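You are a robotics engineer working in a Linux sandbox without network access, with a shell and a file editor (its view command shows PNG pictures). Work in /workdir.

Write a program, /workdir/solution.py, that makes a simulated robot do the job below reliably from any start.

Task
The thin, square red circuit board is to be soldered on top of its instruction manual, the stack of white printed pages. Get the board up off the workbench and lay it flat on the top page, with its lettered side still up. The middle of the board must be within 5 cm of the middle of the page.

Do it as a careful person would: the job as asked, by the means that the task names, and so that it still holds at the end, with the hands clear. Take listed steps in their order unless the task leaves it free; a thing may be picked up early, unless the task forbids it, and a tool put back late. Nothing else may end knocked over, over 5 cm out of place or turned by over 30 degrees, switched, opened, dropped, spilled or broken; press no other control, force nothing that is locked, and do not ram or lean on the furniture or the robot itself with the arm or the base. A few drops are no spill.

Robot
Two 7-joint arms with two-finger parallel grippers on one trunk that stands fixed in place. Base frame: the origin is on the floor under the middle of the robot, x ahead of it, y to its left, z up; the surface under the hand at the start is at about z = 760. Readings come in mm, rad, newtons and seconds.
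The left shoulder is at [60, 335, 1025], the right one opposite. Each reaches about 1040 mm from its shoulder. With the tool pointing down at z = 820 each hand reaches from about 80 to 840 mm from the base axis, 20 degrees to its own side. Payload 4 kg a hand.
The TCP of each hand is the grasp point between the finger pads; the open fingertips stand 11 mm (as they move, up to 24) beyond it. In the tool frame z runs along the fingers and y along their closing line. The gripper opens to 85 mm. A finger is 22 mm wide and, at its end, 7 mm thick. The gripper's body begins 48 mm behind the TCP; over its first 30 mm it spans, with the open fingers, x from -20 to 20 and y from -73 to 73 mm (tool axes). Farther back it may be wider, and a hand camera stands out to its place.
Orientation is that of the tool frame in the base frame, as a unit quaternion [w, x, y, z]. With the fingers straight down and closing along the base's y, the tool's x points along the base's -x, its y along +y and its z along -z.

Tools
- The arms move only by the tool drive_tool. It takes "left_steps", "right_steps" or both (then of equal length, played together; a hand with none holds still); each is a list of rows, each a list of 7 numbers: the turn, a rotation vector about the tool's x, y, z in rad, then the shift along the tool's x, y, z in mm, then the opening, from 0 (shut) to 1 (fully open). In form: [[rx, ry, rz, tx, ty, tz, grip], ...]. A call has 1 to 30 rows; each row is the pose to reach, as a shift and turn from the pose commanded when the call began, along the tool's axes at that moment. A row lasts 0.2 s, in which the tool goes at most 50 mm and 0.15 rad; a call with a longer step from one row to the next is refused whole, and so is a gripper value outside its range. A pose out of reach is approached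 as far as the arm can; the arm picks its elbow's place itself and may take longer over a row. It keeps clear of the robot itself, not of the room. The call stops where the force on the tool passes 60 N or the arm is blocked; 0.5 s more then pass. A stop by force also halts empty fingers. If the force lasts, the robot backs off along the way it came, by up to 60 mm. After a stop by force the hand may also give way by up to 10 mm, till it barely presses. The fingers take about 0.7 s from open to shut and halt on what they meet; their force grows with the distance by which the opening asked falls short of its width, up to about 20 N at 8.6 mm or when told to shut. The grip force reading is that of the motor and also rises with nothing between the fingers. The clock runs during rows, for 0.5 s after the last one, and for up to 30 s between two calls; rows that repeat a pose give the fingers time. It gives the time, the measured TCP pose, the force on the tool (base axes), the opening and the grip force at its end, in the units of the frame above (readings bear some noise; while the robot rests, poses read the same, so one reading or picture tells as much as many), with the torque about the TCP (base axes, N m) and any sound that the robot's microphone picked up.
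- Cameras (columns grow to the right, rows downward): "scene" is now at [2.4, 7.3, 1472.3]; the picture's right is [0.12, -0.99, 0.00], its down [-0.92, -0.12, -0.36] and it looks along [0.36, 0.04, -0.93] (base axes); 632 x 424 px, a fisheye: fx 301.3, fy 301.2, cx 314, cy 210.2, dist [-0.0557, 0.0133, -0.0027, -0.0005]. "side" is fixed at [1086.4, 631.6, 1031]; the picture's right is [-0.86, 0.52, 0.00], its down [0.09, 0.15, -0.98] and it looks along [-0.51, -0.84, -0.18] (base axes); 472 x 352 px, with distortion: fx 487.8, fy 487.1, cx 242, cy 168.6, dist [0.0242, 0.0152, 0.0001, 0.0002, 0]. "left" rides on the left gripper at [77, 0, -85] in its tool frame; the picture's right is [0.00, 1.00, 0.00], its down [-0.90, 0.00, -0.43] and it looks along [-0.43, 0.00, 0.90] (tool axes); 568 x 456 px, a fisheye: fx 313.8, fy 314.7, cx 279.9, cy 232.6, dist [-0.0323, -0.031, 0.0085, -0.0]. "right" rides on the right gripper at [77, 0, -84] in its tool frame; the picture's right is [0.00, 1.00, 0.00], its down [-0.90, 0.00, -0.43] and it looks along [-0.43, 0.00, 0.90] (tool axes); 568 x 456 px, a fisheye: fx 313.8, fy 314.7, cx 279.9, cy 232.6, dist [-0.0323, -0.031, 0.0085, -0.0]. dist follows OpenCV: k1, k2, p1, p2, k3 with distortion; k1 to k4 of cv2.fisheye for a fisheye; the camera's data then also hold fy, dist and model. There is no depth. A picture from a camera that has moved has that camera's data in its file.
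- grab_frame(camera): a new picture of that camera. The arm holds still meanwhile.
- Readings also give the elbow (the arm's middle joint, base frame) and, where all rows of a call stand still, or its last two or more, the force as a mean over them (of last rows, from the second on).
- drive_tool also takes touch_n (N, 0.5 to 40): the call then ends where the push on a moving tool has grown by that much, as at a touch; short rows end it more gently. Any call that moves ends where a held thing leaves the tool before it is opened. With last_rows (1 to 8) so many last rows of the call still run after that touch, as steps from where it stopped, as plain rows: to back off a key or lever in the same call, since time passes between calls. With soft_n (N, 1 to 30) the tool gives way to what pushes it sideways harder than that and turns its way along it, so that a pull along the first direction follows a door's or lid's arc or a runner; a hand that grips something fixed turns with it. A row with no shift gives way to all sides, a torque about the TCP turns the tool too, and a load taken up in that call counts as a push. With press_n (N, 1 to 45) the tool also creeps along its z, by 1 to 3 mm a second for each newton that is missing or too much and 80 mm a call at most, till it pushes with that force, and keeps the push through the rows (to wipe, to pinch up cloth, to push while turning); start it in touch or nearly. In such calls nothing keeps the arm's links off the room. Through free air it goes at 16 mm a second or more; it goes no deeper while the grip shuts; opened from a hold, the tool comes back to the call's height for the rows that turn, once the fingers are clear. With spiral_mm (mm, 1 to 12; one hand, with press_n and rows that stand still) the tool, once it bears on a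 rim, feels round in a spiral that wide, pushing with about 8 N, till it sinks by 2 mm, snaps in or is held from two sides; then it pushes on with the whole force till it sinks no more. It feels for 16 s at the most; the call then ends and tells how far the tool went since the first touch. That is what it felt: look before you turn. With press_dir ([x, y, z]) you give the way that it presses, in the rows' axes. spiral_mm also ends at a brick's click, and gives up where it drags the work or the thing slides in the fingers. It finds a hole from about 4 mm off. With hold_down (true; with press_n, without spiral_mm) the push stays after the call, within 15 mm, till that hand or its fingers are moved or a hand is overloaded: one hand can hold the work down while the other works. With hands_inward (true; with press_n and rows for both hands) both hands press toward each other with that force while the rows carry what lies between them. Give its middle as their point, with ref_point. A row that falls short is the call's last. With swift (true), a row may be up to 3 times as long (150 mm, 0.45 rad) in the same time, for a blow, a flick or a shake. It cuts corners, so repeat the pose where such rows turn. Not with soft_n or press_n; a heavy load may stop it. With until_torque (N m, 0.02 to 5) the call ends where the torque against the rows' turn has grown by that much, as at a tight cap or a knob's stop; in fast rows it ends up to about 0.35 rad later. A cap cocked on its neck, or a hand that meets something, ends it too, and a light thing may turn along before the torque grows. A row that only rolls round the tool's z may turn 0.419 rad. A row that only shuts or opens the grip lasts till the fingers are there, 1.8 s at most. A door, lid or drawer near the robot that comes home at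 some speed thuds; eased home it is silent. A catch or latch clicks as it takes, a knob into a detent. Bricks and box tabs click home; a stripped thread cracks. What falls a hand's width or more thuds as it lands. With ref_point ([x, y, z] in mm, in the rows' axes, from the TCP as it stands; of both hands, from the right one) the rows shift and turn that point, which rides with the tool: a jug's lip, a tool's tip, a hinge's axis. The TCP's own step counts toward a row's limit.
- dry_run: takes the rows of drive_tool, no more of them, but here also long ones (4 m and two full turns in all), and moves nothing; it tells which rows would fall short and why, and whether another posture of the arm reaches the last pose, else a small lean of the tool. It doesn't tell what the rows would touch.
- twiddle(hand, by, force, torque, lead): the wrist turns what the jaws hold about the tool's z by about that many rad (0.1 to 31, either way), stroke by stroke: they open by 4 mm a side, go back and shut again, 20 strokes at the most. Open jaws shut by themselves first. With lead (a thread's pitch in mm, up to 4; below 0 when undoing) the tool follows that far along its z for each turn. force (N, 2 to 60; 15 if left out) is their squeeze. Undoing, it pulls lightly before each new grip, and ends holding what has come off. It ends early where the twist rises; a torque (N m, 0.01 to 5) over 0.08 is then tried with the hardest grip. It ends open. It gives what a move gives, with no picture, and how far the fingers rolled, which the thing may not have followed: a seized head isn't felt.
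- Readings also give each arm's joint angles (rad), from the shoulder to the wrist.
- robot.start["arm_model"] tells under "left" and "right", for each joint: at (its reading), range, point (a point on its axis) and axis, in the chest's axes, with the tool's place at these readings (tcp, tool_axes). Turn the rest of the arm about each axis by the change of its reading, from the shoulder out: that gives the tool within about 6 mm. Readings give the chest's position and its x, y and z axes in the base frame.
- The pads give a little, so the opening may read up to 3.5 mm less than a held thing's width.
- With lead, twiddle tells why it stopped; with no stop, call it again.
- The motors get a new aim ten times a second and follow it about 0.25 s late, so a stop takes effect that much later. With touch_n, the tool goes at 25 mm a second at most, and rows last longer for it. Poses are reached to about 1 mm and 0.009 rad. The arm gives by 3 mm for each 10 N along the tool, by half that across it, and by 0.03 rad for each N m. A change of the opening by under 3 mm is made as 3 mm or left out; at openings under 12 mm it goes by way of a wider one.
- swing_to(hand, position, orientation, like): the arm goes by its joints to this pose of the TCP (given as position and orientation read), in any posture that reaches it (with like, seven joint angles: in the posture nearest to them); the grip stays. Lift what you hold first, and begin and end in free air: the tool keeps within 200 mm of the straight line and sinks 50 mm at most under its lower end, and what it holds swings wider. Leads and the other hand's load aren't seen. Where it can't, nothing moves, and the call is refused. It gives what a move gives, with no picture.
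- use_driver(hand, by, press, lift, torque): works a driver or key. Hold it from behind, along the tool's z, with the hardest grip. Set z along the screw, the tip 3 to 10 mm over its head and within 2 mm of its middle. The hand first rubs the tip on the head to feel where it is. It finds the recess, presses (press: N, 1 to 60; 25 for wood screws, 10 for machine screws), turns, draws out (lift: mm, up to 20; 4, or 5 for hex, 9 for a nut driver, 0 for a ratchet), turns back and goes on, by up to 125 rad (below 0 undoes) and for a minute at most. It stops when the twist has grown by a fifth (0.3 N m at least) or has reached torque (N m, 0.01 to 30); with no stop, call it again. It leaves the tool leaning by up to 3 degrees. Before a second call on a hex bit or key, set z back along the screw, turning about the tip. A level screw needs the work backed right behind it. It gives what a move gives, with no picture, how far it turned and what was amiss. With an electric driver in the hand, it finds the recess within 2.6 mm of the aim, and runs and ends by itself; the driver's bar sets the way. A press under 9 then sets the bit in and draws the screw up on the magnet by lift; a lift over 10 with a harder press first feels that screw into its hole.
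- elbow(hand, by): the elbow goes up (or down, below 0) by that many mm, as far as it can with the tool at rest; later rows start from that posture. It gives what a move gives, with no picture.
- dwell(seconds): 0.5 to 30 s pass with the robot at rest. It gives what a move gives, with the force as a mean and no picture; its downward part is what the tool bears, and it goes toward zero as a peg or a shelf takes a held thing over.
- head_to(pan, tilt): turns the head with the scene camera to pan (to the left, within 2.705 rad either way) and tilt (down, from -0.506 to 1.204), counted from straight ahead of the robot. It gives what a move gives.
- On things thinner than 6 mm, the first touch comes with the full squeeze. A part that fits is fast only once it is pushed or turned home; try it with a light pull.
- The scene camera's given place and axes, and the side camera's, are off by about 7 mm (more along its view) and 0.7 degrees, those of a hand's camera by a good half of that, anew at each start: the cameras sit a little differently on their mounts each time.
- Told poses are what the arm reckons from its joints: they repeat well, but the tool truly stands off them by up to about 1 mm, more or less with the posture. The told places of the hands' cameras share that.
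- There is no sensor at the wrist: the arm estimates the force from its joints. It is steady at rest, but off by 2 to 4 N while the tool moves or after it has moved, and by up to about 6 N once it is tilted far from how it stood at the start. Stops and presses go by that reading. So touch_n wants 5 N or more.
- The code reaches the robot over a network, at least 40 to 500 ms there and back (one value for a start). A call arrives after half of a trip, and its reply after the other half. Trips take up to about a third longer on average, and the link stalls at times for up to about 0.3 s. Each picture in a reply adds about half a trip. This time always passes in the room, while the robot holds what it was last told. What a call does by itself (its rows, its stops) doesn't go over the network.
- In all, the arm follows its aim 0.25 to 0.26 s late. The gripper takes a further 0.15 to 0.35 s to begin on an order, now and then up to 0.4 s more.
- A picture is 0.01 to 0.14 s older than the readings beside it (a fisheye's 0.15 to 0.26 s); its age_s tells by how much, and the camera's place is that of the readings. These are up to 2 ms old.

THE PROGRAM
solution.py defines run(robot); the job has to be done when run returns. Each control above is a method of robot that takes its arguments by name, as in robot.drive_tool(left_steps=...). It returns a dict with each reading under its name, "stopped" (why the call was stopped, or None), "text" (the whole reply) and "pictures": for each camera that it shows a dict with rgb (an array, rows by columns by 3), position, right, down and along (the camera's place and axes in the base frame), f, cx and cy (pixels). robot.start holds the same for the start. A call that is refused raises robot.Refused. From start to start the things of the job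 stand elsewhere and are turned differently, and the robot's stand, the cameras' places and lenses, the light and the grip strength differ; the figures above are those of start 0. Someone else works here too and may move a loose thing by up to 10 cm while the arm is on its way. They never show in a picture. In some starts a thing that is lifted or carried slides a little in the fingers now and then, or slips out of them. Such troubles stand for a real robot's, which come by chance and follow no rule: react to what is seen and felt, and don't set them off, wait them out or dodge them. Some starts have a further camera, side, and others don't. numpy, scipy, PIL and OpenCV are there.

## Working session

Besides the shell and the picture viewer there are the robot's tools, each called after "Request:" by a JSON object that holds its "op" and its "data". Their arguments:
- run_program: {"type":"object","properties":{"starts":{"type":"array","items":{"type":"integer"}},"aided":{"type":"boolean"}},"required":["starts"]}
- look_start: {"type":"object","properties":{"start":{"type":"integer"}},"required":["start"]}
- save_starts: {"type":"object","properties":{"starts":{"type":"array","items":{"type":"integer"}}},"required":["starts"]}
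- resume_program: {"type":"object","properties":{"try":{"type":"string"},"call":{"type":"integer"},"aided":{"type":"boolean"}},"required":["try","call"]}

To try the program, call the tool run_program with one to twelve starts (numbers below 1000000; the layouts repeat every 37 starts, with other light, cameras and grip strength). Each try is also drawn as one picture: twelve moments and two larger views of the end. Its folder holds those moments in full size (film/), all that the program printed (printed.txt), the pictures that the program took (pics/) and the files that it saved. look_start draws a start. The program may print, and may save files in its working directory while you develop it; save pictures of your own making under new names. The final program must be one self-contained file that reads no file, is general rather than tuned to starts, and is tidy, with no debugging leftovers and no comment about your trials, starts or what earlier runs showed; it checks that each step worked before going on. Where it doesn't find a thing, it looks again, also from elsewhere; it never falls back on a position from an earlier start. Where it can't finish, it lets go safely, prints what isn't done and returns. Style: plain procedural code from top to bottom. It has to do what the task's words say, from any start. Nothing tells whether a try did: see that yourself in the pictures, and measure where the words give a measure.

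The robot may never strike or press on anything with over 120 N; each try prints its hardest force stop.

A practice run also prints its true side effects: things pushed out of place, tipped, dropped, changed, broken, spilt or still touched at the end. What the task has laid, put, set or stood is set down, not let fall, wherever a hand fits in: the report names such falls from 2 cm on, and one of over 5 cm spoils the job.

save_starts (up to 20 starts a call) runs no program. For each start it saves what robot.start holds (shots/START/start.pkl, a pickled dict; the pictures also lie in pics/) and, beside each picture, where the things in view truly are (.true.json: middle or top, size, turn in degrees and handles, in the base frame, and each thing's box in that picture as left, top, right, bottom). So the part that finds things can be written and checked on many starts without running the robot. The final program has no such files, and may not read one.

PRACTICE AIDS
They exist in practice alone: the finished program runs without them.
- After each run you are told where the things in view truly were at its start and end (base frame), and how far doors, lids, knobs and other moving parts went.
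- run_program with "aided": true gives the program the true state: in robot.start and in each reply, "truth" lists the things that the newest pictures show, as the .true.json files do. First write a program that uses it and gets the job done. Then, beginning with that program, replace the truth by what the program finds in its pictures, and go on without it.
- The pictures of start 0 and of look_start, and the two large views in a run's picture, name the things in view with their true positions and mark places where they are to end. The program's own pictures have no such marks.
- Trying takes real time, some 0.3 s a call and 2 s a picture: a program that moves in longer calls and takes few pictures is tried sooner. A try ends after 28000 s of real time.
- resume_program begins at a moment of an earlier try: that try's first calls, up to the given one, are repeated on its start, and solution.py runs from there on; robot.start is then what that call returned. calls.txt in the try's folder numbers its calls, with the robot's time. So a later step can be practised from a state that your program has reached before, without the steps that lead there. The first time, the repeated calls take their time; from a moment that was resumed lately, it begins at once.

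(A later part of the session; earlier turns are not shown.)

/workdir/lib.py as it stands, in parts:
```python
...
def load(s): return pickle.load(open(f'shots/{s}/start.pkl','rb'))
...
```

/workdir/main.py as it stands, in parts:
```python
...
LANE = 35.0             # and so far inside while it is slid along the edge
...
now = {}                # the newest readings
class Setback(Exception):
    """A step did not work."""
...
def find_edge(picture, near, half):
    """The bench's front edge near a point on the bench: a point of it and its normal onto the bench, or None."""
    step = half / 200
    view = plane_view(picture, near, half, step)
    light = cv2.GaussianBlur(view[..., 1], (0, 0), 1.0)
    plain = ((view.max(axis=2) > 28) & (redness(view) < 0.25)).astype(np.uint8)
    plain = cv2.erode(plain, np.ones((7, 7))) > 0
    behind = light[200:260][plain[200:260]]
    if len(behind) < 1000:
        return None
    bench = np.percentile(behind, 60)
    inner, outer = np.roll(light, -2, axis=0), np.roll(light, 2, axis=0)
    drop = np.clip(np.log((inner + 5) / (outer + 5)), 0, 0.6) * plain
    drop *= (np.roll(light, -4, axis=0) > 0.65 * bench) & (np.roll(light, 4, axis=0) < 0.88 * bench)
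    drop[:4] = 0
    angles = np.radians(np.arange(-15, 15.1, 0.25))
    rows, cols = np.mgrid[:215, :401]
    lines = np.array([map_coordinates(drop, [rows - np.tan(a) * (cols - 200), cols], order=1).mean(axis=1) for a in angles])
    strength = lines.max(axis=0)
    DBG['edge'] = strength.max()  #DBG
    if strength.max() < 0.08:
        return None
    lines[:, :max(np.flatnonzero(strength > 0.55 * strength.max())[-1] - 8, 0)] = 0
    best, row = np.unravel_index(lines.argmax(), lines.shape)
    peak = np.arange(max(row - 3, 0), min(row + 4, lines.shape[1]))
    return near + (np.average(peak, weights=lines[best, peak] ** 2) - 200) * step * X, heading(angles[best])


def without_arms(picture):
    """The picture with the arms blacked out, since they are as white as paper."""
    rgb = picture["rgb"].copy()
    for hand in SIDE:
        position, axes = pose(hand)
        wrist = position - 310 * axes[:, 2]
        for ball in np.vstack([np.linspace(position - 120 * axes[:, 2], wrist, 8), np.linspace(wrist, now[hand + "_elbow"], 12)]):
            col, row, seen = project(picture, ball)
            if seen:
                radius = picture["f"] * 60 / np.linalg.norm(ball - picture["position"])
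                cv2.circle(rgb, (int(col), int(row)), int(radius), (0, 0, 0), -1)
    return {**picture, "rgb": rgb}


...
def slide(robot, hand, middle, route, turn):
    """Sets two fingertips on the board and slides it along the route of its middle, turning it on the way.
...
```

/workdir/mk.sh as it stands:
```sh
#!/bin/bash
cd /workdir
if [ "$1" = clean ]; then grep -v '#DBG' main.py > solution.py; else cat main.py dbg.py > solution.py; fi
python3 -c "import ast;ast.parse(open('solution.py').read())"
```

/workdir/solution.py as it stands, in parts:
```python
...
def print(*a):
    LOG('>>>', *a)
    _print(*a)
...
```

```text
The board lies on the middle of the top page.

start 55: the program ran to its end; ended at 122 s after 64 calls; force stops 0; side effects: none; picture: runs/014_start55/film.png
truly, at the start (base frame, mm): heater board middle [379.0, -70.0, 761.0], turned 67.0 degrees; stack of printed pages middle [689.0, 13.0, 762.0], turned 175.0 degrees; two-pin header middle [636.0, 223.0, 766.0], turned -43.0 degrees; two-pin header middle [661.0, 226.0, 766.0], turned -80.0 degrees; black parts tray middle [650.0, 200.0, 768.0], turned -90.0 degrees; three-pin header middle [639.0, 175.0, 766.0], turned 31.0 degrees; three-pin header middle [661.0, 197.0, 766.0], turned -6.0 degrees; black test lead middle [630.0, 358.0, 766.0]; brass wool tip cleaner middle [635.0, -345.0, 781.0], turned -90.0 degrees; red test lead middle [649.0, 366.0, 768.0]; iron rest middle [690.0, -265.0, 793.0], turned -90.0 degrees; black test probe middle [765.0, 300.0, 766.0], turned 180.0 degrees; red test probe middle [765.0, 335.0, 766.0], turned 180.0 degrees; piece of solder wire middle [655.0, -145.0, 760.0], turned -2.0 degrees; solder wick reel middle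 [633.0, -456.0, 764.0], turned -80.0 degrees; solder reel middle [721.0, -191.0, 774.0], turned -168.0 degrees
truly, at the end (base frame, mm): heater board middle [693.0, 9.0, 766.0], turned 56.0 degrees; stack of printed pages middle [689.0, 13.0, 762.0], turned 175.0 degrees; piece of solder wire middle [655.0, -145.0, 760.0], turned -2.0 degrees; iron rest middle [690.0, -265.0, 793.0], turned -90.0 degrees; brass wool tip cleaner middle [635.0, -345.0, 781.0], turned -90.0 degrees; solder reel middle [721.0, -191.0, 774.0], turned -168.0 degrees; instruction page middle [686.0, 11.0, 765.0], its own corners [[834.0, 108.0, 765.0], [556.0, 130.0, 765.0], [539.0, -85.0, 765.0], [817.0, -107.0, 765.0]], 100% lying open; instruction page middle [693.0, 9.0, 765.0], its own corners [[841.0, 105.0, 765.0], [563.0, 129.0, 765.0], [545.0, -87.0, 765.0], [823.0, -110.0, 765.0]], 100% lying open; three-pin header middle [639.0, 175.0, 766.0], turned 31.0 degrees; black parts tray middle [650.0, 200.0, 768.0], turned -90.0 degrees; three-pin header middle [661.0, 197.0, 766.0], turned -6.0 degrees; solder wick reel middle [633.0, -456.0, 764.0], turned -80.0 degrees; soldering iron middle [870.0, -234.0, 771.0], turned -90.0 degrees; near crocodile clip middle [862.0, 123.0, 844.0], turned to -0.0 degrees (shut -70.0, open 70.0); black test lead middle [630.0, 358.0, 766.0]; near arm link middle [867.0, 135.0, 822.0], turned to -0.0 degrees (shut -60.0, open 60.0)
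truly, parts that move: tweezer leg turns from 0 (shut) to 4 (open) degrees: -0 at the start, -0 to -0 on the way, -0 at the end; multimeter dial turns from 0 (shut) to 135 (open) degrees: 0 at the start, 0 to 0 on the way, 0 at the end; hot plate switch slides from 0 (shut) to 12 (open) mm: 0 at the start, 0 to 0 on the way, 0 at the end; near crocodile clip turns from -70 (shut) to 70 (open) degrees: -0 at the start, -0 to -0 on the way, -0 at the end; near arm link turns from -60 (shut) to 60 (open) degrees: -0 at the start, -0 to -0 on the way, -0 at the end
The board lies on the middle of the top page.

start 47: the program ran to its end; ended at 90 s after 55 calls; force stops 0; side effects: none; picture: runs/014_start47/film.png
truly, at the start (base frame, mm): heater board middle [498.0, -24.0, 761.0], turned -22.0 degrees; stack of printed pages middle [845.0, -59.0, 762.0], turned -178.0 degrees; brass wool tip cleaner middle [735.0, -395.0, 781.0], turned -90.0 degrees; three-pin header middle [739.0, 125.0, 766.0], turned 31.0 degrees; tweezer leg middle [548.0, 383.0, 765.0], turned to -0.0 degrees (shut 0.0, open 4.0); tweezers middle [552.0, 392.0, 765.0], turned -90.0 degrees; black parts tray middle [750.0, 150.0, 768.0], turned -90.0 degrees; piece of solder wire middle [755.0, -195.0, 760.0], turned -2.0 degrees; three-pin header middle [761.0, 147.0, 766.0], turned -6.0 degrees; iron rest middle [790.0, -315.0, 793.0], turned -90.0 degrees; black test lead middle [730.0, 308.0, 766.0]; solder wick reel middle [733.0, -506.0, 764.0], turned -80.0 degrees; red test lead middle [749.0, 316.0, 768.0]; solder reel middle [821.0, -241.0, 774.0], turned -168.0 degrees; black test probe middle [865.0, 250.0, 766.0], turned 180.0 degrees; red test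 probe middle [865.0, 285.0, 766.0], turned 180.0 degrees
truly, at the end (base frame, mm): heater board middle [845.0, -64.0, 766.0], turned -36.0 degrees; stack of printed pages middle [845.0, -59.0, 762.0], turned -178.0 degrees; piece of solder wire middle [755.0, -195.0, 760.0], turned -2.0 degrees; iron rest middle [790.0, -315.0, 793.0], turned -90.0 degrees; solder reel middle [821.0, -241.0, 774.0], turned -168.0 degrees; brass wool tip cleaner middle [735.0, -395.0, 781.0], turned -90.0 degrees; instruction page middle [842.0, -61.0, 765.0], its own corners [[978.0, 52.0, 765.0], [699.0, 43.0, 765.0], [706.0, -173.0, 765.0], [985.0, -164.0, 765.0]], 100% lying open; instruction page middle [849.0, -62.0, 765.0], its own corners [[985.0, 50.0, 765.0], [706.0, 42.0, 765.0], [712.0, -174.0, 765.0], [992.0, -166.0, 765.0]], 100% lying open; three-pin header middle [739.0, 125.0, 766.0], turned 31.0 degrees; solder wick reel middle [733.0, -506.0, 764.0], turned -80.0 degrees; two-pin header middle [764.0, 125.0, 766.0], turned -90.0 degrees; three-pin header middle [761.0, 147.0, 766.0], turned -6.0 degrees; black parts tray middle [750.0, 150.0, 768.0], turned -90.0 degrees; two-pin header middle [736.0, 173.0, 766.0], turned -43.0 degrees; near crocodile clip middle [962.0, 73.0, 844.0], turned to -0.0 degrees (shut -70.0, open 70.0); two-pin header middle [761.0, 176.0, 766.0], turned -80.0 degrees
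truly, parts that move: tweezer leg turns from 0 (shut) to 4 (open) degrees: -0 at the start, -0 to -0 on the way, -0 at the end; multimeter dial turns from 0 (shut) to 135 (open) degrees: 0 at the start, 0 to 0 on the way, 0 at the end; hot plate switch slides from 0 (shut) to 12 (open) mm: 0 at the start, 0 to 0 on the way, 0 at the end; magnifier arm turns from -50 (shut) to 50 (open) degrees: -0 at the start, -0 to -0 on the way, -0 at the end; cross bar turns from -90 (shut) to 90 (open) degrees: 0 at the start, 0 to 0 on the way, 0 at the end; near crocodile clip turns from -70 (shut) to 70 (open) degrees: -0 at the start, -0 to -0 on the way, -0 at the end; near arm link turns from -60 (shut) to 60 (open) degrees: -0 at the start, -0 to -0 on the way, -0 at the end
The board lies on the middle of the top page.

start 79: the program ran to its end; ended at 96 s after 56 calls; force stops 0; side effects: none; picture: runs/014_start79/film.png
truly, at the start (base frame, mm): heater board middle [487.0, 98.0, 761.0], turned 21.0 degrees; stack of printed pages middle [795.0, -10.0, 762.0], turned -178.0 degrees; tweezers middle [502.0, 442.0, 765.0], turned -90.0 degrees; tweezer leg middle [498.0, 432.0, 765.0], turned to -0.0 degrees (shut 0.0, open 4.0); black test lead middle [680.0, 358.0, 766.0]; red test lead middle [699.0, 366.0, 768.0]; piece of solder wire middle [705.0, -145.0, 760.0], turned -2.0 degrees; black parts tray middle [700.0, 200.0, 768.0], turned -90.0 degrees; three-pin header middle [689.0, 175.0, 766.0], turned 31.0 degrees; three-pin header middle [711.0, 197.0, 766.0], turned -6.0 degrees; brass wool tip cleaner middle [685.0, -345.0, 781.0], turned -90.0 degrees; iron rest middle [740.0, -265.0, 793.0], turned -90.0 degrees; red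 test probe middle [815.0, 335.0, 766.0], turned 180.0 degrees; black test probe middle [815.0, 300.0, 766.0], turned 180.0 degrees; solder reel middle [771.0, -191.0, 774.0], turned -168.0 degrees; multimeter dial middle [822.0, 430.0, 798.0], turned to 0.0 degrees (shut 0.0, open 135.0)
truly, at the end (base frame, mm): heater board middle [799.0, -5.0, 766.0], turned 36.0 degrees; stack of printed pages middle [795.0, -10.0, 762.0], turned -178.0 degrees; black parts tray middle [700.0, 200.0, 768.0], turned -90.0 degrees; three-pin header middle [711.0, 197.0, 766.0], turned -6.0 degrees; black test lead middle [680.0, 358.0, 766.0]; red test lead middle [699.0, 366.0, 768.0]; black test probe middle [815.0, 300.0, 766.0], turned 180.0 degrees; red test probe middle [815.0, 335.0, 766.0], turned 180.0 degrees; near crocodile clip middle [912.0, 123.0, 844.0], turned to -0.0 degrees (shut -70.0, open 70.0); instruction page middle [792.0, -13.0, 765.0], its own corners [[925.0, 103.0, 765.0], [646.0, 87.0, 765.0], [658.0, -128.0, 765.0], [937.0, -113.0, 765.0]], 100% lying open; instruction page middle [798.0, -14.0, 765.0], its own corners [[933.0, 101.0, 765.0], [654.0, 87.0, 765.0], [664.0, -128.0, 765.0], [943.0, -115.0, 765.0]], 100% lying open; piece of solder wire middle [705.0, -145.0, 760.0], turned -2.0 degrees; near arm link middle [917.0, 135.0, 822.0], turned to -0.0 degrees (shut -60.0, open 60.0); solder reel middle [771.0, -191.0, 774.0], turned -168.0 degrees; iron rest middle [740.0, -265.0, 793.0], turned -90.0 degrees; multimeter dial middle [822.0, 430.0, 798.0], turned to 0.0 degrees (shut 0.0, open 135.0)
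truly, parts that move: tweezer leg turns from 0 (shut) to 4 (open) degrees: -0 at the start, -0 to -0 on the way, -0 at the end; multimeter dial turns from 0 (shut) to 135 (open) degrees: 0 at the start, 0 to 0 on the way, 0 at the end; hot plate switch slides from 0 (shut) to 12 (open) mm: 0 at the start, 0 to 0 on the way, 0 at the end; near crocodile clip turns from -70 (shut) to 70 (open) degrees: -0 at the start, -0 to -0 on the way, -0 at the end; near arm link turns from -60 (shut) to 60 (open) degrees: -0 at the start, -0 to -0 on the way, -0 at the end; cross bar turns from -90 (shut) to 90 (open) degrees: 0 at the start, 0 to 0 on the way, 0 at the end; magnifier arm turns from -50 (shut) to 50 (open) degrees: -0 at the start, -0 to -0 on the way, -0 at the end
The board lies on the middle of the top page.

start 86: the program ran to its end; ended at 127 s after 71 calls; force stops 0; side effects: none; picture: runs/014_start86/film.png
truly, at the start (base frame, mm): heater board middle [491.0, -181.0, 761.0], turned 128.0 degrees; stack of printed pages middle [795.0, 41.0, 762.0], turned -178.0 degrees; brass wool tip cleaner middle [685.0, -295.0, 781.0], turned -90.0 degrees; solder wick reel middle [683.0, -406.0, 764.0], turned -80.0 degrees; iron rest middle [740.0, -215.0, 793.0], turned -90.0 degrees; three-pin header middle [689.0, 225.0, 766.0], turned 31.0 degrees; piece of solder wire middle [705.0, -95.0, 760.0], turned -2.0 degrees; flux jar lid middle [700.0, -520.0, 792.0], turned -90.0 degrees; two-pin header middle [686.0, 273.0, 766.0], turned -43.0 degrees; two-pin header middle [714.0, 225.0, 766.0], turned -90.0 degrees; black parts tray middle [700.0, 250.0, 768.0], turned -90.0 degrees; flux jar middle [700.0, -520.0, 777.0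], turned -90.0 degrees; three-pin header middle [711.0, 247.0, 766.0], turned -6.0 degrees; two-pin header middle [711.0, 276.0, 766.0], turned -80.0 degrees; solder reel middle [771.0, -141.0, 774.0], turned -168.0 degrees; hot plate switch middle [676.0, -590.0, 812.0], slid to 0.0 (shut 0.0, open 12.0)
truly, at the end (base frame, mm): heater board middle [795.0, 41.0, 766.0], turned 148.0 degrees; stack of printed pages middle [795.0, 41.0, 762.0], turned -178.0 degrees; piece of solder wire middle [705.0, -95.0, 760.0], turned -2.0 degrees; iron rest middle [740.0, -215.0, 793.0], turned -90.0 degrees; solder reel middle [771.0, -141.0, 774.0], turned -168.0 degrees; brass wool tip cleaner middle [685.0, -295.0, 781.0], turned -90.0 degrees; instruction page middle [793.0, 39.0, 765.0], its own corners [[928.0, 152.0, 765.0], [649.0, 141.0, 765.0], [657.0, -74.0, 765.0], [937.0, -63.0, 765.0]], 100% lying open; instruction page middle [799.0, 38.0, 765.0], its own corners [[935.0, 150.0, 765.0], [656.0, 141.0, 765.0], [663.0, -75.0, 765.0], [942.0, -66.0, 765.0]], 100% lying open; three-pin header middle [689.0, 225.0, 766.0], turned 31.0 degrees; two-pin header middle [714.0, 225.0, 766.0], turned -90.0 degrees; solder wick reel middle [683.0, -406.0, 764.0], turned -80.0 degrees; three-pin header middle [711.0, 247.0, 766.0], turned -6.0 degrees; black parts tray middle [700.0, 250.0, 768.0], turned -90.0 degrees; two-pin header middle [686.0, 273.0, 766.0], turned -43.0 degrees; near clip jaw middle [916.0, 170.0, 855.0], turned to -0.0 degrees (shut 0.0, open 22.0); two-pin header middle [711.0, 276.0, 766.0], turned -80.0 degrees
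truly, parts that move: hot plate switch slides from 0 (shut) to 12 (open) mm: 0 at the start, 0 to 0 on the way, 0 at the end; tweezer leg turns from 0 (shut) to 4 (open) degrees: -0 at the start, -0 to -0 on the way, -0 at the end; near clip jaw turns from 0 (shut) to 22 (open) degrees: -0 at the start, -0 to -0 on the way, -0 at the end; near crocodile clip turns from -70 (shut) to 70 (open) degrees: -0 at the start, -0 to -0 on the way, -0 at the end; near arm link turns from -60 (shut) to 60 (open) degrees: -0 at the start, -0 to -0 on the way, -0 at the end
The board lies on the middle of the top page.

start 88: the program ran to its end; ended at 120 s after 62 calls; force stops 0; side effects: none; picture: runs/014_start88/film.png
truly, at the start (base frame, mm): heater board middle [537.0, 202.0, 761.0], turned -92.0 degrees; stack of printed pages middle [722.0, -10.0, 762.0], turned -1.0 degrees; tweezer leg middle [498.0, 432.0, 765.0], turned to -0.0 degrees (shut 0.0, open 4.0); tweezers middle [502.0, 442.0, 765.0], turned -90.0 degrees; piece of solder wire middle [705.0, -145.0, 760.0], turned -2.0 degrees; black test lead middle [680.0, 358.0, 766.0]; brass wool tip cleaner middle [685.0, -345.0, 781.0], turned -90.0 degrees; black parts tray middle [700.0, 200.0, 768.0], turned -90.0 degrees; iron rest middle [740.0, -265.0, 793.0], turned -90.0 degrees; instruction page middle [718.0, -6.0, 765.0], its own corners [[577.0, -112.0, 765.0], [856.0, -117.0, 765.0], [860.0, 99.0, 765.0], [580.0, 104.0, 765.0]], 100% lying open; red test lead middle [699.0, 366.0, 768.0]; instruction page middle [725.0, -8.0, 765.0], its own corners [[584.0, -115.0, 765.0], [863.0, -117.0, 765.0], [865.0, 98.0, 765.0], [586.0, 101.0, 765.0]], 100% lying open; solder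 reel middle [771.0, -191.0, 774.0], turned -168.0 degrees; solder wick reel middle [683.0, -456.0, 764.0], turned -80.0 degrees; black test probe middle [815.0, 300.0, 766.0], turned 180.0 degrees; red test probe middle [815.0, 335.0, 766.0], turned 180.0 degrees
truly, at the end (base frame, mm): heater board middle [721.0, -14.0, 766.0], turned -52.0 degrees; stack of printed pages middle [722.0, -10.0, 762.0], turned -1.0 degrees; black parts tray middle [700.0, 200.0, 768.0], turned -90.0 degrees; instruction page middle [720.0, -8.0, 765.0], its own corners [[579.0, -114.0, 765.0], [858.0, -117.0, 765.0], [860.0, 99.0, 765.0], [581.0, 102.0, 765.0]], 100% lying open; black test lead middle [680.0, 358.0, 766.0]; instruction page middle [726.0, -9.0, 765.0], its own corners [[586.0, -117.0, 765.0], [865.0, -118.0, 765.0], [866.0, 98.0, 765.0], [587.0, 99.0, 765.0]], 100% lying open; red test lead middle [699.0, 366.0, 768.0]; piece of solder wire middle [705.0, -145.0, 760.0], turned -2.0 degrees; black test probe middle [815.0, 300.0, 766.0], turned 180.0 degrees; tweezers middle [502.0, 442.0, 765.0], turned -90.0 degrees; tweezer leg middle [498.0, 432.0, 765.0], turned to -0.0 degrees (shut 0.0, open 4.0); red test probe middle [815.0, 335.0, 766.0], turned 180.0 degrees; solder reel middle [771.0, -191.0, 774.0], turned -168.0 degrees; iron rest middle [740.0, -265.0, 793.0], turned -90.0 degrees; near crocodile clip middle [912.0, 123.0, 844.0], turned to -0.0 degrees (shut -70.0, open 70.0); near clip jaw middle [916.0, 119.0, 855.0], turned to -0.0 degrees (shut 0.0, open 22.0)
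truly, parts that move: tweezer leg turns from 0 (shut) to 4 (open) degrees: -0 at the start, -0 to -0 on the way, -0 at the end; multimeter dial turns from 0 (shut) to 135 (open) degrees: 0 at the start, 0 to 0 on the way, 0 at the end; hot plate switch slides from 0 (shut) to 12 (open) mm: 0 at the start, 0 to 0 on the way, 0 at the end; near crocodile clip turns from -70 (shut) to 70 (open) degrees: -0 at the start, -0 to -0 on the way, -0 at the end; near clip jaw turns from 0 (shut) to 22 (open) degrees: -0 at the start, -0 to -0 on the way, -0 at the end; near arm link turns from -60 (shut) to 60 (open) degrees: -0 at the start, -0 to -0 on the way, -0 at the end; cross bar turns from -90 (shut) to 90 (open) degrees: 0 at the start, 0 to 0 on the way, 0 at the end
The board lies on the middle of the top page.
```

```bash
cd /workdir && for s in 86 53 55 88 23; do echo == $s; grep -E "# (board (left|right|cal)|held|down|lifted)|>>>|short|thud|stopped" runs/014_start$s/log.txt | grep -v "touch_n': 5" | sed -e "s/'size': [0-9.]*//; s/array//g; s/ q \[.*\] ez [0-9]*//" | cut -c1-170; done
```

```text
== 86
   # board right err [-2.   3.2  0.6] -0.2 true [491.0, -181.0, 761.0] 128.0 0 {'fill': 0.71, }
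   # board right err [-2.8  1.8  0.6] -0.5 true [507.0, -94.0, 761.0] 127.0 0 {'fill': 0.71, }
   # board right err [-2.4  3.   0.6] -0.8 true [507.0, -94.0, 761.0] 127.0 0 {'fill': 0.72, }
   # board right err [-2.6  5.3  0.6] -0.8 true [507.0, -94.0, 761.0] 127.0 0 {'fill': 0.58, }
   # board right err [-2.4  3.2  0.6] -0.6 true [438.0, -377.0, 761.0] 145.0 0 {'fill': 0.73, }
   # board right err [-3.9  4.4  0.6] -0.7 true [438.0, -377.0, 761.0] 145.0 0 {'fill': 0.58, }
   # board right err [-3.2  3.3  0.6] -0.7 true [398.0, -373.0, 761.0] 146.0 0 {'fill': 0.72, }
   # board right err [-4.7  3.8  0.6] -1.0 true [398.0, -373.0, 761.0] 146.0 0 {'fill': 0.59, }
   # board right err [-2.5  2.3  0.5] 0.2 true [393.0, -372.0, 761.0] 144.0 0 {'fill': 0.73, }
   # board right err [3.1 2.6 0.5] -0.1 true [393.0, -372.0, 761.0] 144.0 0 {'fill': 0.68, }
   # board cal err [ 0.4 -0.3  0.5] 0.2 true [393.0, -372.0, 761.0] 144.0 0 {}
   # lifted scene None {'inhand': ([-24.9,   0.1,  42.2])} ([414.0, -368.0, 800.0], 148.0, 25, [776.0, 824.0])
   # held left err [ 3.3 -0.3  0.1] 4.2 true [586.0, -51.0, 801.0] 164.0 25 {'fill': 0.7, , 'inhand': ([-23.9,  -0.5,  42.7])}
   # held left err [-1.8 -0.7 -0.1] 4.6 true [794.0, 35.0, 804.0] 149.0 25 {'fill': 0.68, , 'inhand': ([-24.3,   0.8,  42. ])}
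   # down scene None {'inhand': ([-24.5,  -0.5,  42.4])} ([798.0, 40.0, 792.0], 149.0, 25, [768.0, 815.0])
   # board left err [-1.4 -1.9  0.6] 0.0 true [795.0, 41.0, 766.0] 148.0 0 {'fill': 0.72, , 'page': 0.98}
>>> The board lies on the middle of the top page.
== 53
   # board left err [ 2.5 -0.7  0.6] -0.3 true [632.0, 224.0, 761.0] -173.0 0 {'fill': 0.77, }
   # board left err [ 2.8 -1.2  0.6] -0.0 true [632.0, 224.0, 761.0] -173.0 0 {'fill': 0.69, }
   # board left err [ 2.7 -1.4  0.3] -0.7 true [475.0, 384.0, 761.0] -146.0 0 {'fill': 0.76, }
   # board left err [3.8 0.6 0.3] -0.5 true [475.0, 384.0, 761.0] -146.0 0 {'fill': 0.67, }
21 drive l 4 {} t 50.3 [455.7, 382.4, 783.9] F [-1.0, 0.3, -0.1] g 50.7 0.0 stopped in row 3 (left hand): the held thing left the tool; the commanded p 
   # board left err [ 1.9 -0.9  0.4] -0.6 true [450.0, 379.0, 761.0] -145.0 0 {'fill': 0.76, }
   # board left err [3.6 0.4 0.4] -0.2 true [450.0, 379.0, 761.0] -145.0 0 {'fill': 0.66, }
   # board left err [ 1.7 -0.9  0.4] 0.2 true [448.0, 377.0, 761.0] -145.0 0 {'fill': 0.75, }
   # board left err [3.2 0.5 0.4] 0.4 true [448.0, 377.0, 761.0] -145.0 0 {'fill': 0.66, }
   # board left err [ 2.5 -1.   0.6] 0.4 true [445.0, 376.0, 761.0] -145.0 0 {'fill': 0.74, }
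   # board left err [-0.3  4.   0.6] -0.4 true [445.0, 376.0, 761.0] -145.0 0 {'fill': 0.71, }
   # board cal err [-1.3  0.1  0.6] 0.4 true [445.0, 376.0, 761.0] -145.0 0 {}
   # lifted scene None {'inhand': ([-28.4,   0.4,  38.9])} ([464.0, 376.0, 802.0], -145.0, 25, [780.0, 824.0])
   # held right err [6.2 6.5 1.5] 0.8 true [586.0, 150.0, 800.0] -160.0 25 {'fill': 0.74, , 'inhand': ([-28.1,  -0.3,  38.9])}
   # held right err [ 7.5  1.8 -1. ] 0.1 true [791.0, 40.0, 801.0] -145.0 25 {'fill': 0.66, , 'inhand': ([-28. ,   0.3,  38.8])}
   # down scene None {'inhand': ([-28.4,  -0.1,  39.1])} ([788.0, 42.0, 792.0], -145.0, 25, [770.0, 814.0])
   # board right err [5.9 4.8 0.6] 0.0 true [785.0, 44.0, 766.0] -146.0 0 {'fill': 0.77, , 'page': 0.96}
>>> The board lies on the middle of the top page.
== 55
   # board right err [-1.2 10.5  0.6] 0.4 true [379.0, -70.0, 761.0] 67.0 0 {'fill': 0.65, }
   # board right err [-4.4 10.9  0.6] 0.3 true [379.0, -70.0, 761.0] 67.0 0 {'fill': 0.55, }
12 drive r 14 {'press_n': 10.0} t 25.4 [380.2, -358.3, 782.5] F [-2.1, -2.7, 0.5] g 50.0 0.4 stopped in row 6 (right hand): the held thing left the tool; the commanded  
   # board right err [-1.3  9.7  0.2] -0.4 true [385.0, -384.0, 761.0] 57.0 0 {'fill': 0.67, }
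   # board right err [-2.6 11.3  0.2] -0.3 true [385.0, -384.0, 761.0] 57.0 0 {'fill': 0.52, }
   # board right err [-1.5 10.4  0.6] -0.0 true [350.0, -381.0, 761.0] 56.0 0 {'fill': 0.66, }
   # board right err [-2.9 11.2  0.6] -0.1 true [350.0, -381.0, 761.0] 56.0 0 {'fill': 0.53, }
   # board right err [-1.6 10.2  0.2] 0.4 true [343.0, -380.0, 761.0] 54.0 0 {'fill': 0.67, }
   # board right err [9.1 1.9 0.2] 0.5 true [343.0, -380.0, 761.0] 54.0 0 {'fill': 0.59, }
   # board cal err [-0.3  0.7  0.2] 0.4 true [343.0, -380.0, 761.0] 54.0 0 {}
   # lifted scene None {'inhand': ([-26.5,  -0.5,  37.7])} ([363.0, -380.0, 802.0], 54.0, 25, [780.0, 824.0])
   # held left err [-3.  -5.9  2.5] 0.0 true [482.0, -79.0, 801.0] 70.0 25 {'fill': 0.64, , 'inhand': ([-26.4,   0.6,  38. ])}
   # held left err [-5.6 -5.6  3.8] 1.3 true [690.0, 10.0, 798.0] 55.0 25 {'fill': 0.6, , 'inhand': ([-27. ,  -0.1,  38. ])}
   # down scene None {'inhand': ([-26.3,   0.2,  38.4])} ([693.0, 11.0, 787.0], 55.0, 25, [766.0, 809.0])
   # board left err [-4.8 -7.3  0.6] -0.1 true [693.0, 9.0, 766.0] 56.0 0 {'fill': 0.65, , 'page': 0.98}
>>> The board lies on the middle of the top page.
== 88
   # board left err [-2.4  1.1  0.6] -0.5 true [537.0, 202.0, 761.0] -92.0 0 {'fill': 0.63, }
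   # board left err [-1.  -0.4  0.6] -0.0 true [494.0, 265.0, 761.0] -90.0 0 {'fill': 0.61, }
   # board left err [-3.   0.6  0.6] -0.0 true [494.0, 265.0, 761.0] -90.0 0 {'fill': 0.63, }
   # board left err [-3.4  2.1  0.6] -0.0 true [494.0, 265.0, 761.0] -90.0 0 {'fill': 0.54, }
   # board left err [-3.6  1.3 -0.1] -0.2 true [417.0, 405.0, 761.0] -56.0 0 {'fill': 0.61, }
   # board left err [-3.7  1.  -0.1] -0.3 true [417.0, 405.0, 761.0] -56.0 0 {'fill': 0.52, }
   # board left err [-3.9  1.2  0.1] -0.2 true [397.0, 404.0, 761.0] -55.0 0 {'fill': 0.61, }
   # board left err [-2.3 -3.   0.1] -0.0 true [397.0, 404.0, 761.0] -55.0 0 {'fill': 0.57, }
   # board cal err [-1.  -0.1  0.1] -0.2 true [397.0, 404.0, 761.0] -55.0 0 {}
   # lifted scene None {'inhand': ([-30. ,  -0.1,  39. ])} ([417.0, 404.0, 801.0], -55.0, 25, [779.0, 823.0])
   # held right err [-5.9  0.8  1.4] -0.1 true [536.0, 87.0, 803.0] -70.0 25 {'fill': 0.65, , 'inhand': ([-29.5,   0.1,  38.1])}
   # held right err [-2.6  1.2 -0.6] -0.0 true [729.0, -7.0, 801.0] -55.0 25 {'fill': 0.61, , 'inhand': ([-29.6,  -1.6,  39.1])}
   # down scene None {'inhand': ([-29.2,  -1.5,  38.8])} ([720.0, -12.0, 791.0], -55.0, 25, [769.0, 813.0])
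   # board right err [-3.2  0.6  0.6] 0.3 true [721.0, -14.0, 766.0] -52.0 0 {'fill': 0.71, , 'page': 0.71}
>>> The board lies on the middle of the top page.
== 23
   # board right err [-1.9  2.9  0.6] -0.3 true [506.0, -196.0, 761.0] -107.0 0 {'fill': 0.74, }
   # board right err [-2.1  1.6  0.6] -0.8 true [506.0, -196.0, 761.0] -107.0 0 {'fill': 0.62, }
13 drive r 4 {} t 24.5 [420.7, -405.3, 787.9] F [0.2, 0.0, -1.3] g 50.4 0.6 stopped in row 3 (right hand): the held thing left the tool; the commanded  
   # board right err [-2.2  3.1  0.4] -0.3 true [412.0, -407.0, 761.0] -124.0 0 {'fill': 0.74, }
   # board right err [-1.1  2.3  0.4] -0.7 true [412.0, -407.0, 761.0] -124.0 0 {'fill': 0.62, }
21 drive r 4 {} t 36.9 [401.6, -404.5, 790.8] F [0.2, -0.8, -0.4] g 50.0 0.1 stopped in row 4 (right hand): the held thing left the tool; the commanded  
   # board right err [-2.   2.8  0.3] -0.3 true [395.0, -407.0, 761.0] -125.0 0 {'fill': 0.76, }
   # board right err [-1.1  2.4  0.3] -0.7 true [395.0, -407.0, 761.0] -125.0 0 {'fill': 0.63, }
   # board right err [-2.5  2.9  0.4] 0.2 true [390.0, -407.0, 761.0] -126.0 0 {'fill': 0.75, }
   # board right err [2.6 1.4 0.4] 0.4 true [390.0, -407.0, 761.0] -126.0 0 {'fill': 0.69, }
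   # board cal err [-0.7 -0.4  0.4] 0.2 true [390.0, -407.0, 761.0] -126.0 0 {}
   # lifted scene None {'inhand': ([-25.2,  -1. ,  39.4])} ([410.0, -407.0, 800.0], -126.0, 25, [778.0, 822.0])
   # held left err [ 1.7  7.3 -3.4] -0.0 true [561.0, -105.0, 800.0] -110.0 25 {'fill': 0.63, , 'inhand': ([-25.1,  -0.1,  39.2])}
   # held left err [-4.8  5.5 -0.6] -0.3 true [791.0, -10.0, 806.0] -124.0 25 {'fill': 0.61, , 'inhand': ([-25.3,  -0.2,  39.2])}
   # down scene None {'inhand': ([-25. ,  -0.2,  39.1])} ([799.0, -10.0, 791.0], -124.0, 25, [769.0, 813.0])
   # board left err [-5.   4.6  0.6] -0.9 true [797.0, -10.0, 766.0] -125.0 0 {'fill': 0.63, , 'page': 0.98}
>>> The board lies on the middle of the top page.
```

```bash
cd /workdir && cp main.py main_v5.py && ./mk.sh clean && wc solution.py && awk 'length>120{print FILENAME": "FNR": "length}' solution.py; python3 -m pyflakes solution.py 2>&1 | head; python3 - <<'E'
import ast,re
s=open('/workdir/solution.py').read()
t=ast.parse(s)
names=[n.id for a in t.body if isinstance(a,ast.Assign) for x in a.targets for n in ast.walk(x) if isinstance(n,ast.Name)]+[f.name for f in t.body if isinstance(f,ast.FunctionDef)]
print([n for n in names if len(re.findall(r'\b'+n+r'\b',s))<2])
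E
grep -nE "DBG|CHECK|truth|open\(" solution.py; sed -n '/^def rise/,$p' solution.py
```

```text
  634  4048 29804 solution.py
solution.py: 177: 124
solution.py: 193: 130
python3.13: No module named pyflakes
['run']
def rise(robot, hand, gap):
    """Straight up from the bench, gently at first. The robot may stop once, where the fingers leave a thing."""
    position, axes = pose(hand)
    height = BENCH_HEIGHT + HOVER_HEIGHT
    if position[2] < height - 15:
        drive(robot, hand, [(position + 15 * UP, axes)], gap, step=4)
        drive(robot, hand, [(np.array([*position[:2], height]), axes)], gap)
    if pose(hand)[0][2] < height - 50:
        raise Setback(f"the {hand} hand cannot rise")


def turn_head(robot, pan):
    if not np.allclose(now["head pan, tilt"], (pan, HEAD_TILT), atol=0.02):
        now.update(robot.head_to(pan=pan, tilt=HEAD_TILT))


def park(robot):
    """The head straight ahead, and both hands up and out to their sides, where they hide nothing from it."""
    turn_head(robot, 0.0)
    for hand in SIDE:
        rise(robot, hand, np.clip(now[hand + "_finger_gap"], 0, FULL_GAP))
    for hand in sorted(SIDE, key=lambda hand: -pose(hand)[0][2]):
        position = np.array([480, SIDE[hand] * 340, BENCH_HEIGHT + 250])
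        if np.linalg.norm(pose(hand)[0] - position) > 10:
            swing(robot, hand, position, upright(SIDE[hand] * SLIDE_HEADING), UPRIGHT_POSTURE)


def holds_board(hand):
    return 0.6 < now[hand + "_finger_gap"] < 5 and now[hand + "_grip_force"] > 3


# The steps of the job

def watch(robot, hand, place):
    """Brings a hand's camera to where it looks down on a place, high enough for the other hand to work there."""
    yaw = -SIDE[hand] * np.radians(20)
    position = np.array([*(place - 160 * heading(yaw) + SIDE[hand] * 20 * Y)[:2], BENCH_HEIGHT + 280])
    stopped = drive(robot, hand, [(position, upright(yaw, np.radians(17)))], FULL_GAP)
    if stopped:
        raise Setback(stopped)


def search(robot, find, name, height):
    """Looks over the bench with the head, then with the hands from above, then with the head turned."""
    middle = np.array([650, 0, BENCH_HEIGHT + height])
    views = [("scene", 0.0), ("left", 120), ("right", 120), ("left", -120), ("scene", 0.5), ("scene", -0.5)]
    for camera, aim in views:
        if camera == "scene":
            turn_head(robot, aim)
        else:
            watch(robot, camera, middle + aim * X)
        found = find(look(robot, camera), middle, 600)
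        park(robot)
        if found is not None:
            return found
    raise Setback(f"the {name} is not to be seen")


def see_board_on_page(robot, watcher, page):
    """Board and page, both from one picture of the watching hand or else of the head."""
    for camera in (watcher, "scene"):
        picture = look(robot, camera)
        board, sheet = find_board(picture, page + BOARD_THICKNESS * UP, 300), find_page(picture, page, 340)
        if board is not None and sheet is not None:
            return board, sheet
    raise Setback("the board is not to be seen by the manual")


def see_edge(robot, picture, middle):
    """A point of the bench's edge in front of the board, and the edge's normal onto the bench."""
    near = np.array([*middle[:2], BENCH_HEIGHT])
    edge = find_edge(picture, near, 160) or find_edge(picture, near, 320) or find_edge(look(robot, "scene"), near, 600)
    if edge is None:
        raise Setback("the bench's edge is not to be seen")
    return edge


def slide(robot, hand, middle, route, turn):
    """Sets two fingertips on the board and slides it along the route of its middle, turning it on the way.

    Returns where the board should be afterwards, at the height at which the fingers felt it.
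    """
    touch_down(robot, hand, middle + turned(-turn) @ (12 * X), upright(SIDE[hand] * SLIDE_HEADING - turn), SLIDE_GAP, 2)
    board = find_board(look(robot, hand), middle, 201)
    if board is None or apart(board[0], middle) > 10:
        return middle if board is None else board[0]

    position, axes = pose(hand)
    lengths = np.cumsum([apart(a, b) for a, b in zip([middle, *route], route)]) + 1e-6
    for place, length in zip(route, lengths):
        spin = turned(turn * length / lengths[-1])
        rub(robot, hand, place + spin @ (position - middle), spin @ axes, SLIDE_GAP, SLIDE_FORCE, 12)
    return np.array([*route[-1][:2], position[2] - fingertip(SLIDE_GAP)])


def bring_to_edge(robot, hand, middle):
    """Slides the board until it juts over the edge, a side facing the way the hand will come.

    Returns its middle, that way, how far inside the edge the middle lies, and the edge's normal.
    """
    side = SIDE[hand]
    axes = upright(side * SLIDE_HEADING)
    for _ in range(10):
        stopped = drive(robot, hand, [(middle + 12 * X + HOVER_HEIGHT * UP, axes)], SLIDE_GAP)
        picture = look(robot, hand)
        board = find_board(picture, middle, 201)
        if stopped or board is None:
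            raise Setback(stopped or "the board is not under the hand")
        aimed_at, (middle, turn) = middle, board
        if apart(middle, aimed_at) > 40:
            continue
        point, normal = see_edge(robot, picture, middle)
        inset = (middle - point) @ normal
        wanted = bearing(normal) + side * GRIP_HEADING
        turn = square_turn(wanted - turn)
        along = np.cross(UP, normal) * (side * GRIP_SPOT - middle[1])
        if np.linalg.norm(along) > 40 or abs(turn) > np.radians(7):
            # A turn needs some travel as well, or the fingertips would skid on the board.
            lane = middle + (LANE - inset) * normal
            route = [lane - 40 * side * Y] if np.linalg.norm(along) < 40 else [lane] if inset > 70 else []
            middle = slide(robot, hand, middle, route + [lane + along], turn)
        elif not INSET - 3 < inset < INSET + 5:
            middle = slide(robot, hand, middle, [middle + (INSET - inset) * normal], turn)
        else:
            # A second look, a quarter turn on, cancels the error of the camera's mount.
            spin = turned(side * np.pi / 2)
            move(robot, hand, [(pose(hand)[0], spin @ axes)], SLIDE_GAP)
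            second = find_board(look(robot, hand), middle, 201)
            if second is not None and apart(second[0], middle) < 25:
                error = np.linalg.solve(spin[:2, :2] - np.eye(2), (second[0] - middle)[:2])
                return middle - [*error, 0], wanted - turn, inset, normal
        rise(robot, hand, SLIDE_GAP)
    raise Setback("the board did not come to lie over the edge")


def check_unmoved(robot, seen):
    """Makes sure that the head still sees the board where it saw it before."""
    board = find_board(look(robot, "scene"), seen, 201)
    if board is None or apart(board[0], seen) > 8:
        raise Setback("the board is no longer where it was")


def grip(robot, hand, middle, yaw, inset, normal):
    """Takes the jutting part of the board by its faces. Returns the board's middle in the tool's axes."""
    axes = sideways(hand, yaw)
    across, forward = axes[:, 0], axes[:, 2]
    # The fingers keep off the bench by gripping nearer to the corner that juts out.
    tip = middle - (BOARD / 2 - GRIP_DEPTH) * forward
    aside = (inset + (tip - middle) @ normal + EDGE_CLEARANCE) / -(across @ normal) + 11
    position = tip + np.clip(aside, 0, 34) * across - fingertip(0) * forward
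    ready = position - (GRIP_DEPTH + 16) * forward

    seen = find_board(look(robot, "scene"), middle, 201)
    if seen is None or apart(seen[0], middle) > 50:
        raise Setback("the head does not see the board at the edge")
    set_gap(robot, hand, GRIP_GAP)
    swing(robot, hand, ready + 140 * UP, axes, LEVEL_POSTURE)
    check_unmoved(robot, seen[0])
    move(robot, hand, [(ready + 30 * UP, axes)], GRIP_GAP)
    move(robot, hand, [(ready, axes)], GRIP_GAP, step=8)
    check_unmoved(robot, seen[0])
    try:
        if drive(robot, hand, [(position, axes)], GRIP_GAP, step=5, touch_n=7):
            position = position - min((position - pose(hand)[0]) @ normal + 3, 12) * normal
            drive(robot, hand, [(position, axes)], GRIP_GAP, step=5, touch_n=7)
        check_pose(hand, position, axes)
        check_unmoved(robot, seen[0])
        set_gap(robot, hand, 0)
        if not holds_board(hand):
            raise Setback("the fingers did not get hold of the board")
    except Setback:
        set_gap(robot, hand, GRIP_GAP)
        drive(robot, hand, [(ready, axes)], GRIP_GAP, step=8)
        raise
    return axes.T @ (middle - pose(hand)[0]) * [1, 0, 1]


def held_pose(hand, held, place, lowest, yaw, pitch=CARRY_PITCH):
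    """The tool pose that puts the held board's middle over a place and its lowest corner at a height."""
    middle, turn = held
    axes = sideways(hand, yaw, pitch)
    drop = np.sin(pitch) * BOARD / 2 * (abs(np.cos(turn)) + abs(np.sin(turn))) + BOARD_THICKNESS / 2
    return np.array([*place[:2], lowest + drop]) - axes @ middle, axes


def carry(robot, hand, waypoints, step):
    stopped = drive(robot, hand, waypoints, 0, step)
    if not holds_board(hand):
        raise Setback("the board has slipped out of the fingers")
    if stopped:
        raise Setback(stopped)
    check_pose(hand, *waypoints[-1])


def see_held(picture, hand, held):
    """How the board sits in the fingers now: its middle in the tool's axes and its turn about their closing line."""
    position, axes = pose(hand)
    board = find_board(picture, position + axes @ held[0], 90, (axes[:, 2], axes[:, 0]))
    return held if board is None else (axes.T @ (board[0] - position), square_turn(board[1]))


def lay_down(robot, hand, held, place):
    """Sets the board's far edge on a surface, lowers its near edge on the lower finger and draws that out."""
    yaw = bearing(pose(hand)[1][:, 2])
    drive(robot, hand, [held_pose(hand, held, place, place[2] + 4, yaw)], 0, step=3, touch_n=7)
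    position, axes = pose(hand)
    tip = np.array([*(position + fingertip(0) * axes[:, 2])[:2], place[2]])
    for gap in (13, 19, RELEASE_GAP):
        set_gap(robot, hand, gap)
    extra = 0.0
    for back, height, degrees in ((13, 9.5, 33), (25, 8.5, 42), (60, 8.5, 45)):
        axes = sideways(hand, yaw, np.radians(degrees))
        lower_tip = fingertip(RELEASE_GAP) * axes[:, 2] + SIDE[hand] * RELEASE_GAP / 2 * axes[:, 1]
        position = tip - back * heading(yaw) + height * UP - lower_tip
        while drive(robot, hand, [(position + extra * UP, axes)], RELEASE_GAP, step=3, touch_n=7) and extra < 12:
            extra += 3
    rise(robot, hand, RELEASE_GAP)
    drive(robot, hand, [(pose(hand)[0] - 150 * heading(yaw), axes)], RELEASE_GAP)


def take_to_page(robot, hand, held, bench, page):
    """Lifts the gripped board, carries it low over the bench and lays it on the page. Returns the page's middle."""
    side, low = SIDE[hand], bench + CARRY_HEIGHT
    position, axes = pose(hand)
    start, yaw = position + axes @ held[0], bearing(axes[:, 2])
    try:
        # The gripper's body only clears the bench with the hand pitched down.
        carry(robot, hand, [held_pose(hand, held, start + 20 * part * X, low - 6 * (1 - part), yaw, part * CARRY_PITCH)
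                            for part in np.linspace(0, 1, 6)], step=7)
        # The way leads along the free front of the bench, and from there onto the page.
        before_page = np.array([max(page[0] - 225, start[0] + 140), page[1] + side * 100])
        carry(robot, hand, [held_pose(hand, held, place, low, side * CARRY_HEADING)
                            for place in (start + 60 * X - 30 * side * Y, before_page)], step=20)
        for _ in range(5):
            picture = look(robot, OTHER[hand])
            held = see_held(picture, hand, held)
            seen = find_page(picture, page, 340)
            page = page if seen is None else seen[0]
            target = held_pose(hand, held, page, low, side * GRIP_HEADING)
            if apart(target[0], pose(hand)[0]) < 12:
                break
            carry(robot, hand, [target], step=20)
    except (Setback, robot.Refused):
        if holds_board(hand):
            position, axes = pose(hand)
            here = position + axes @ held[0]
            surface = bench + (STACK_HEIGHT if apart(here, page) < 250 else 0)
            lay_down(robot, hand, held, np.array([max(here[0], start[0] + 40), here[1], surface]))
        raise
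    lay_down(robot, hand, held, np.array([*page[:2], bench + STACK_HEIGHT]))
    return page


def reach_onto_paper(robot, hand, place):
    """Leans a hand out from its shoulder and sets its fingertips down lightly. Returns the force to press with."""
    outward = place - SHOULDER * [1, SIDE[hand], 1]
    lean = np.arcsin(np.clip((np.linalg.norm(outward[:2]) - 660) / 330, 0.3, 0.55))
    axes = upright(bearing(outward), lean)
    move(robot, hand, [(place - 100 * axes[:, 2] + 80 * UP, axes)], PAPER_GAP)
    return touch_down(robot, hand, place, axes, PAPER_GAP, 1) + PAPER_FORCE


def slide_on_paper(robot, hand, page):
    """Slides a board that has come down on the page to its middle, or away from it if it only leans on the rim.

    The other hand pins the loose sheets meanwhile.
    """
    holder, aside = OTHER[hand], SIDE[hand] * Y
    watch(robot, holder, page)
    board, sheet = see_board_on_page(robot, holder, page)
    middle, page = board[0], sheet[0]
    if apart(middle, page) < AIM:
        return
    inward = heading(bearing(page - middle))
    if overlap(board, sheet, -25):
        pin, spot, goal = page - 90 * aside, middle + 15 * inward + 22 * aside, page + 10 * aside
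    else:
        pin, spot, goal = page, middle - 32 * inward, middle - 90 * inward
    force = reach_onto_paper(robot, holder, pin)
    position, axes = pose(holder)
    drive(robot, holder, [(position, axes)] * 4, PAPER_GAP,
          press_n=max(force, 1.0), press_dir=(axes.T @ -UP).tolist(), hold_down=True)
    force = reach_onto_paper(robot, hand, spot)
    position, axes = pose(hand)
    rub(robot, hand, position + goal - middle, axes, PAPER_GAP, force, 5)


def attempt(robot):
    """One go at the job, from wherever the board lies. Returns whether it was seen on the page's middle."""
    park(robot)
    board = search(robot, find_board, "board", BOARD_THICKNESS)
    page = search(robot, find_page, "manual", STACK_HEIGHT)
    if apart(board[0], page[0]) < AIM:
        return True
    if overlap(board, page, 8):
        slide_on_paper(robot, "left" if board[0][1] > page[0][1] else "right", page[0])
        return False
    hand = "left" if board[0][1] > 0 else "right"
    middle, yaw, inset, normal = bring_to_edge(robot, hand, board[0])
    watch(robot, OTHER[hand], page[0])
    held = grip(robot, hand, middle, yaw, inset, normal), 0.0
    page = take_to_page(robot, hand, held, middle[2] - BOARD_THICKNESS, page[0])
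    board, page = see_board_on_page(robot, OTHER[hand], page)
    return apart(board[0], page[0]) < AIM


def run(robot):
    now.update(robot.start)
    for _ in range(ATTEMPTS):
        try:
            if attempt(robot):
                print("The board lies on the middle of the top page.")
                return
        except (Setback, robot.Refused) as trouble:
            print("Setback:", trouble)
    try:
        park(robot)
    except (Setback, robot.Refused) as trouble:
        print("The hands could not be parked:", trouble)
    print("Not done: the board does not lie on the middle of the top page.")
```

```bash
cd /workdir && python3 - <<'E'
s=open('main.py').read()
def rep(a,b):
    global s
    assert s.count(a)==1,(s.count(a),a)
    s=s.replace(a,b)
rep('''    lines = np.array([map_coordinates(drop, [rows - np.tan(a) * (cols - 200), cols], order=1).mean(axis=1) for a in angles])
''','''    lines = np.array([map_coordinates(drop, [rows - np.tan(angle) * (cols - 200), cols], order=1).mean(axis=1)
                      for angle in angles])
''')
rep('''        wrist = position - 310 * axes[:, 2]
        for ball in np.vstack([np.linspace(position - 120 * axes[:, 2], wrist, 8), np.linspace(wrist, now[hand + "_elbow"], 12)]):
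''','''        palm, wrist = position - 120 * axes[:, 2], position - 310 * axes[:, 2]
        for ball in np.vstack([np.linspace(palm, wrist, 8), np.linspace(wrist, now[hand + "_elbow"], 12)]):
''')
rep('''            # A turn needs some travel as well, or the fingertips would skid on the board.
            lane = middle + (LANE - inset) * normal
            route = [lane - 40 * side * Y] if np.linalg.norm(along) < 40 else [lane] if inset > 70 else []
            middle = slide(robot, hand, middle, route + [lane + along], turn)
''','''            lane = middle + (LANE - inset) * normal
            route = [lane + along]
            if np.linalg.norm(along) < 40:
                # A turn needs some travel as well, or the fingertips would skid on the board.
                route.insert(0, lane - 40 * side * Y)
            elif inset > 70:
                route.insert(0, lane)
            middle = slide(robot, hand, middle, route, turn)
''')
rep('''    views = [("scene", 0.0), ("left", 120),''','''    # The head's aim is its pan; that of a hand is how far beyond the middle it looks.
    views = [("scene", 0.0), ("left", 120),''')
rep('''    raise Setback("the board is not to be seen by the manual")''','''    raise Setback("the board and the manual are not to be seen together")''')
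open('main.py','w').write(s)
E
cat > exp3.py <<'E'
_n={'chk':0,'carry':0,'look':0}
_chk,_carry,_look=check_unmoved,carry,look
def check_unmoved(robot,seen):
    _n['chk']+=1
    if _n['chk']==3: raise Setback('HOOK third check')
    _chk(robot,seen)
def carry(robot,hand,w,step):
    _carry(robot,hand,w,step)
    _n['carry']+=1
    if _n['carry']==(1 if robot.start['left_position'][0]*10%2<1 else 2) : raise Setback('HOOK carry')
def look(robot,camera):
    p=_look(robot,camera)
    _n['look']+=1
    if _n['look']<=7 and camera=='scene' : p={**p,'rgb':p['rgb']*0}
    return p
E
cat main.py dbg.py exp3.py > solution.py; python3 -c "
from lib import *
for s in range(26): print(s,int(load(s)['left_position'][0]*10%2<1),end='; ')"
```

```text
0 1; 1 0; 2 0; 3 0; 4 0; 5 1; 6 0; 7 0; 8 0; 9 0; 10 1; 11 0; 12 0; 13 1; 14 0; 15 1; 16 0; 17 0; 18 1; 19 0; 20 0; 21 0; 22 1; 23 1; 24 0; 25 1; 
```

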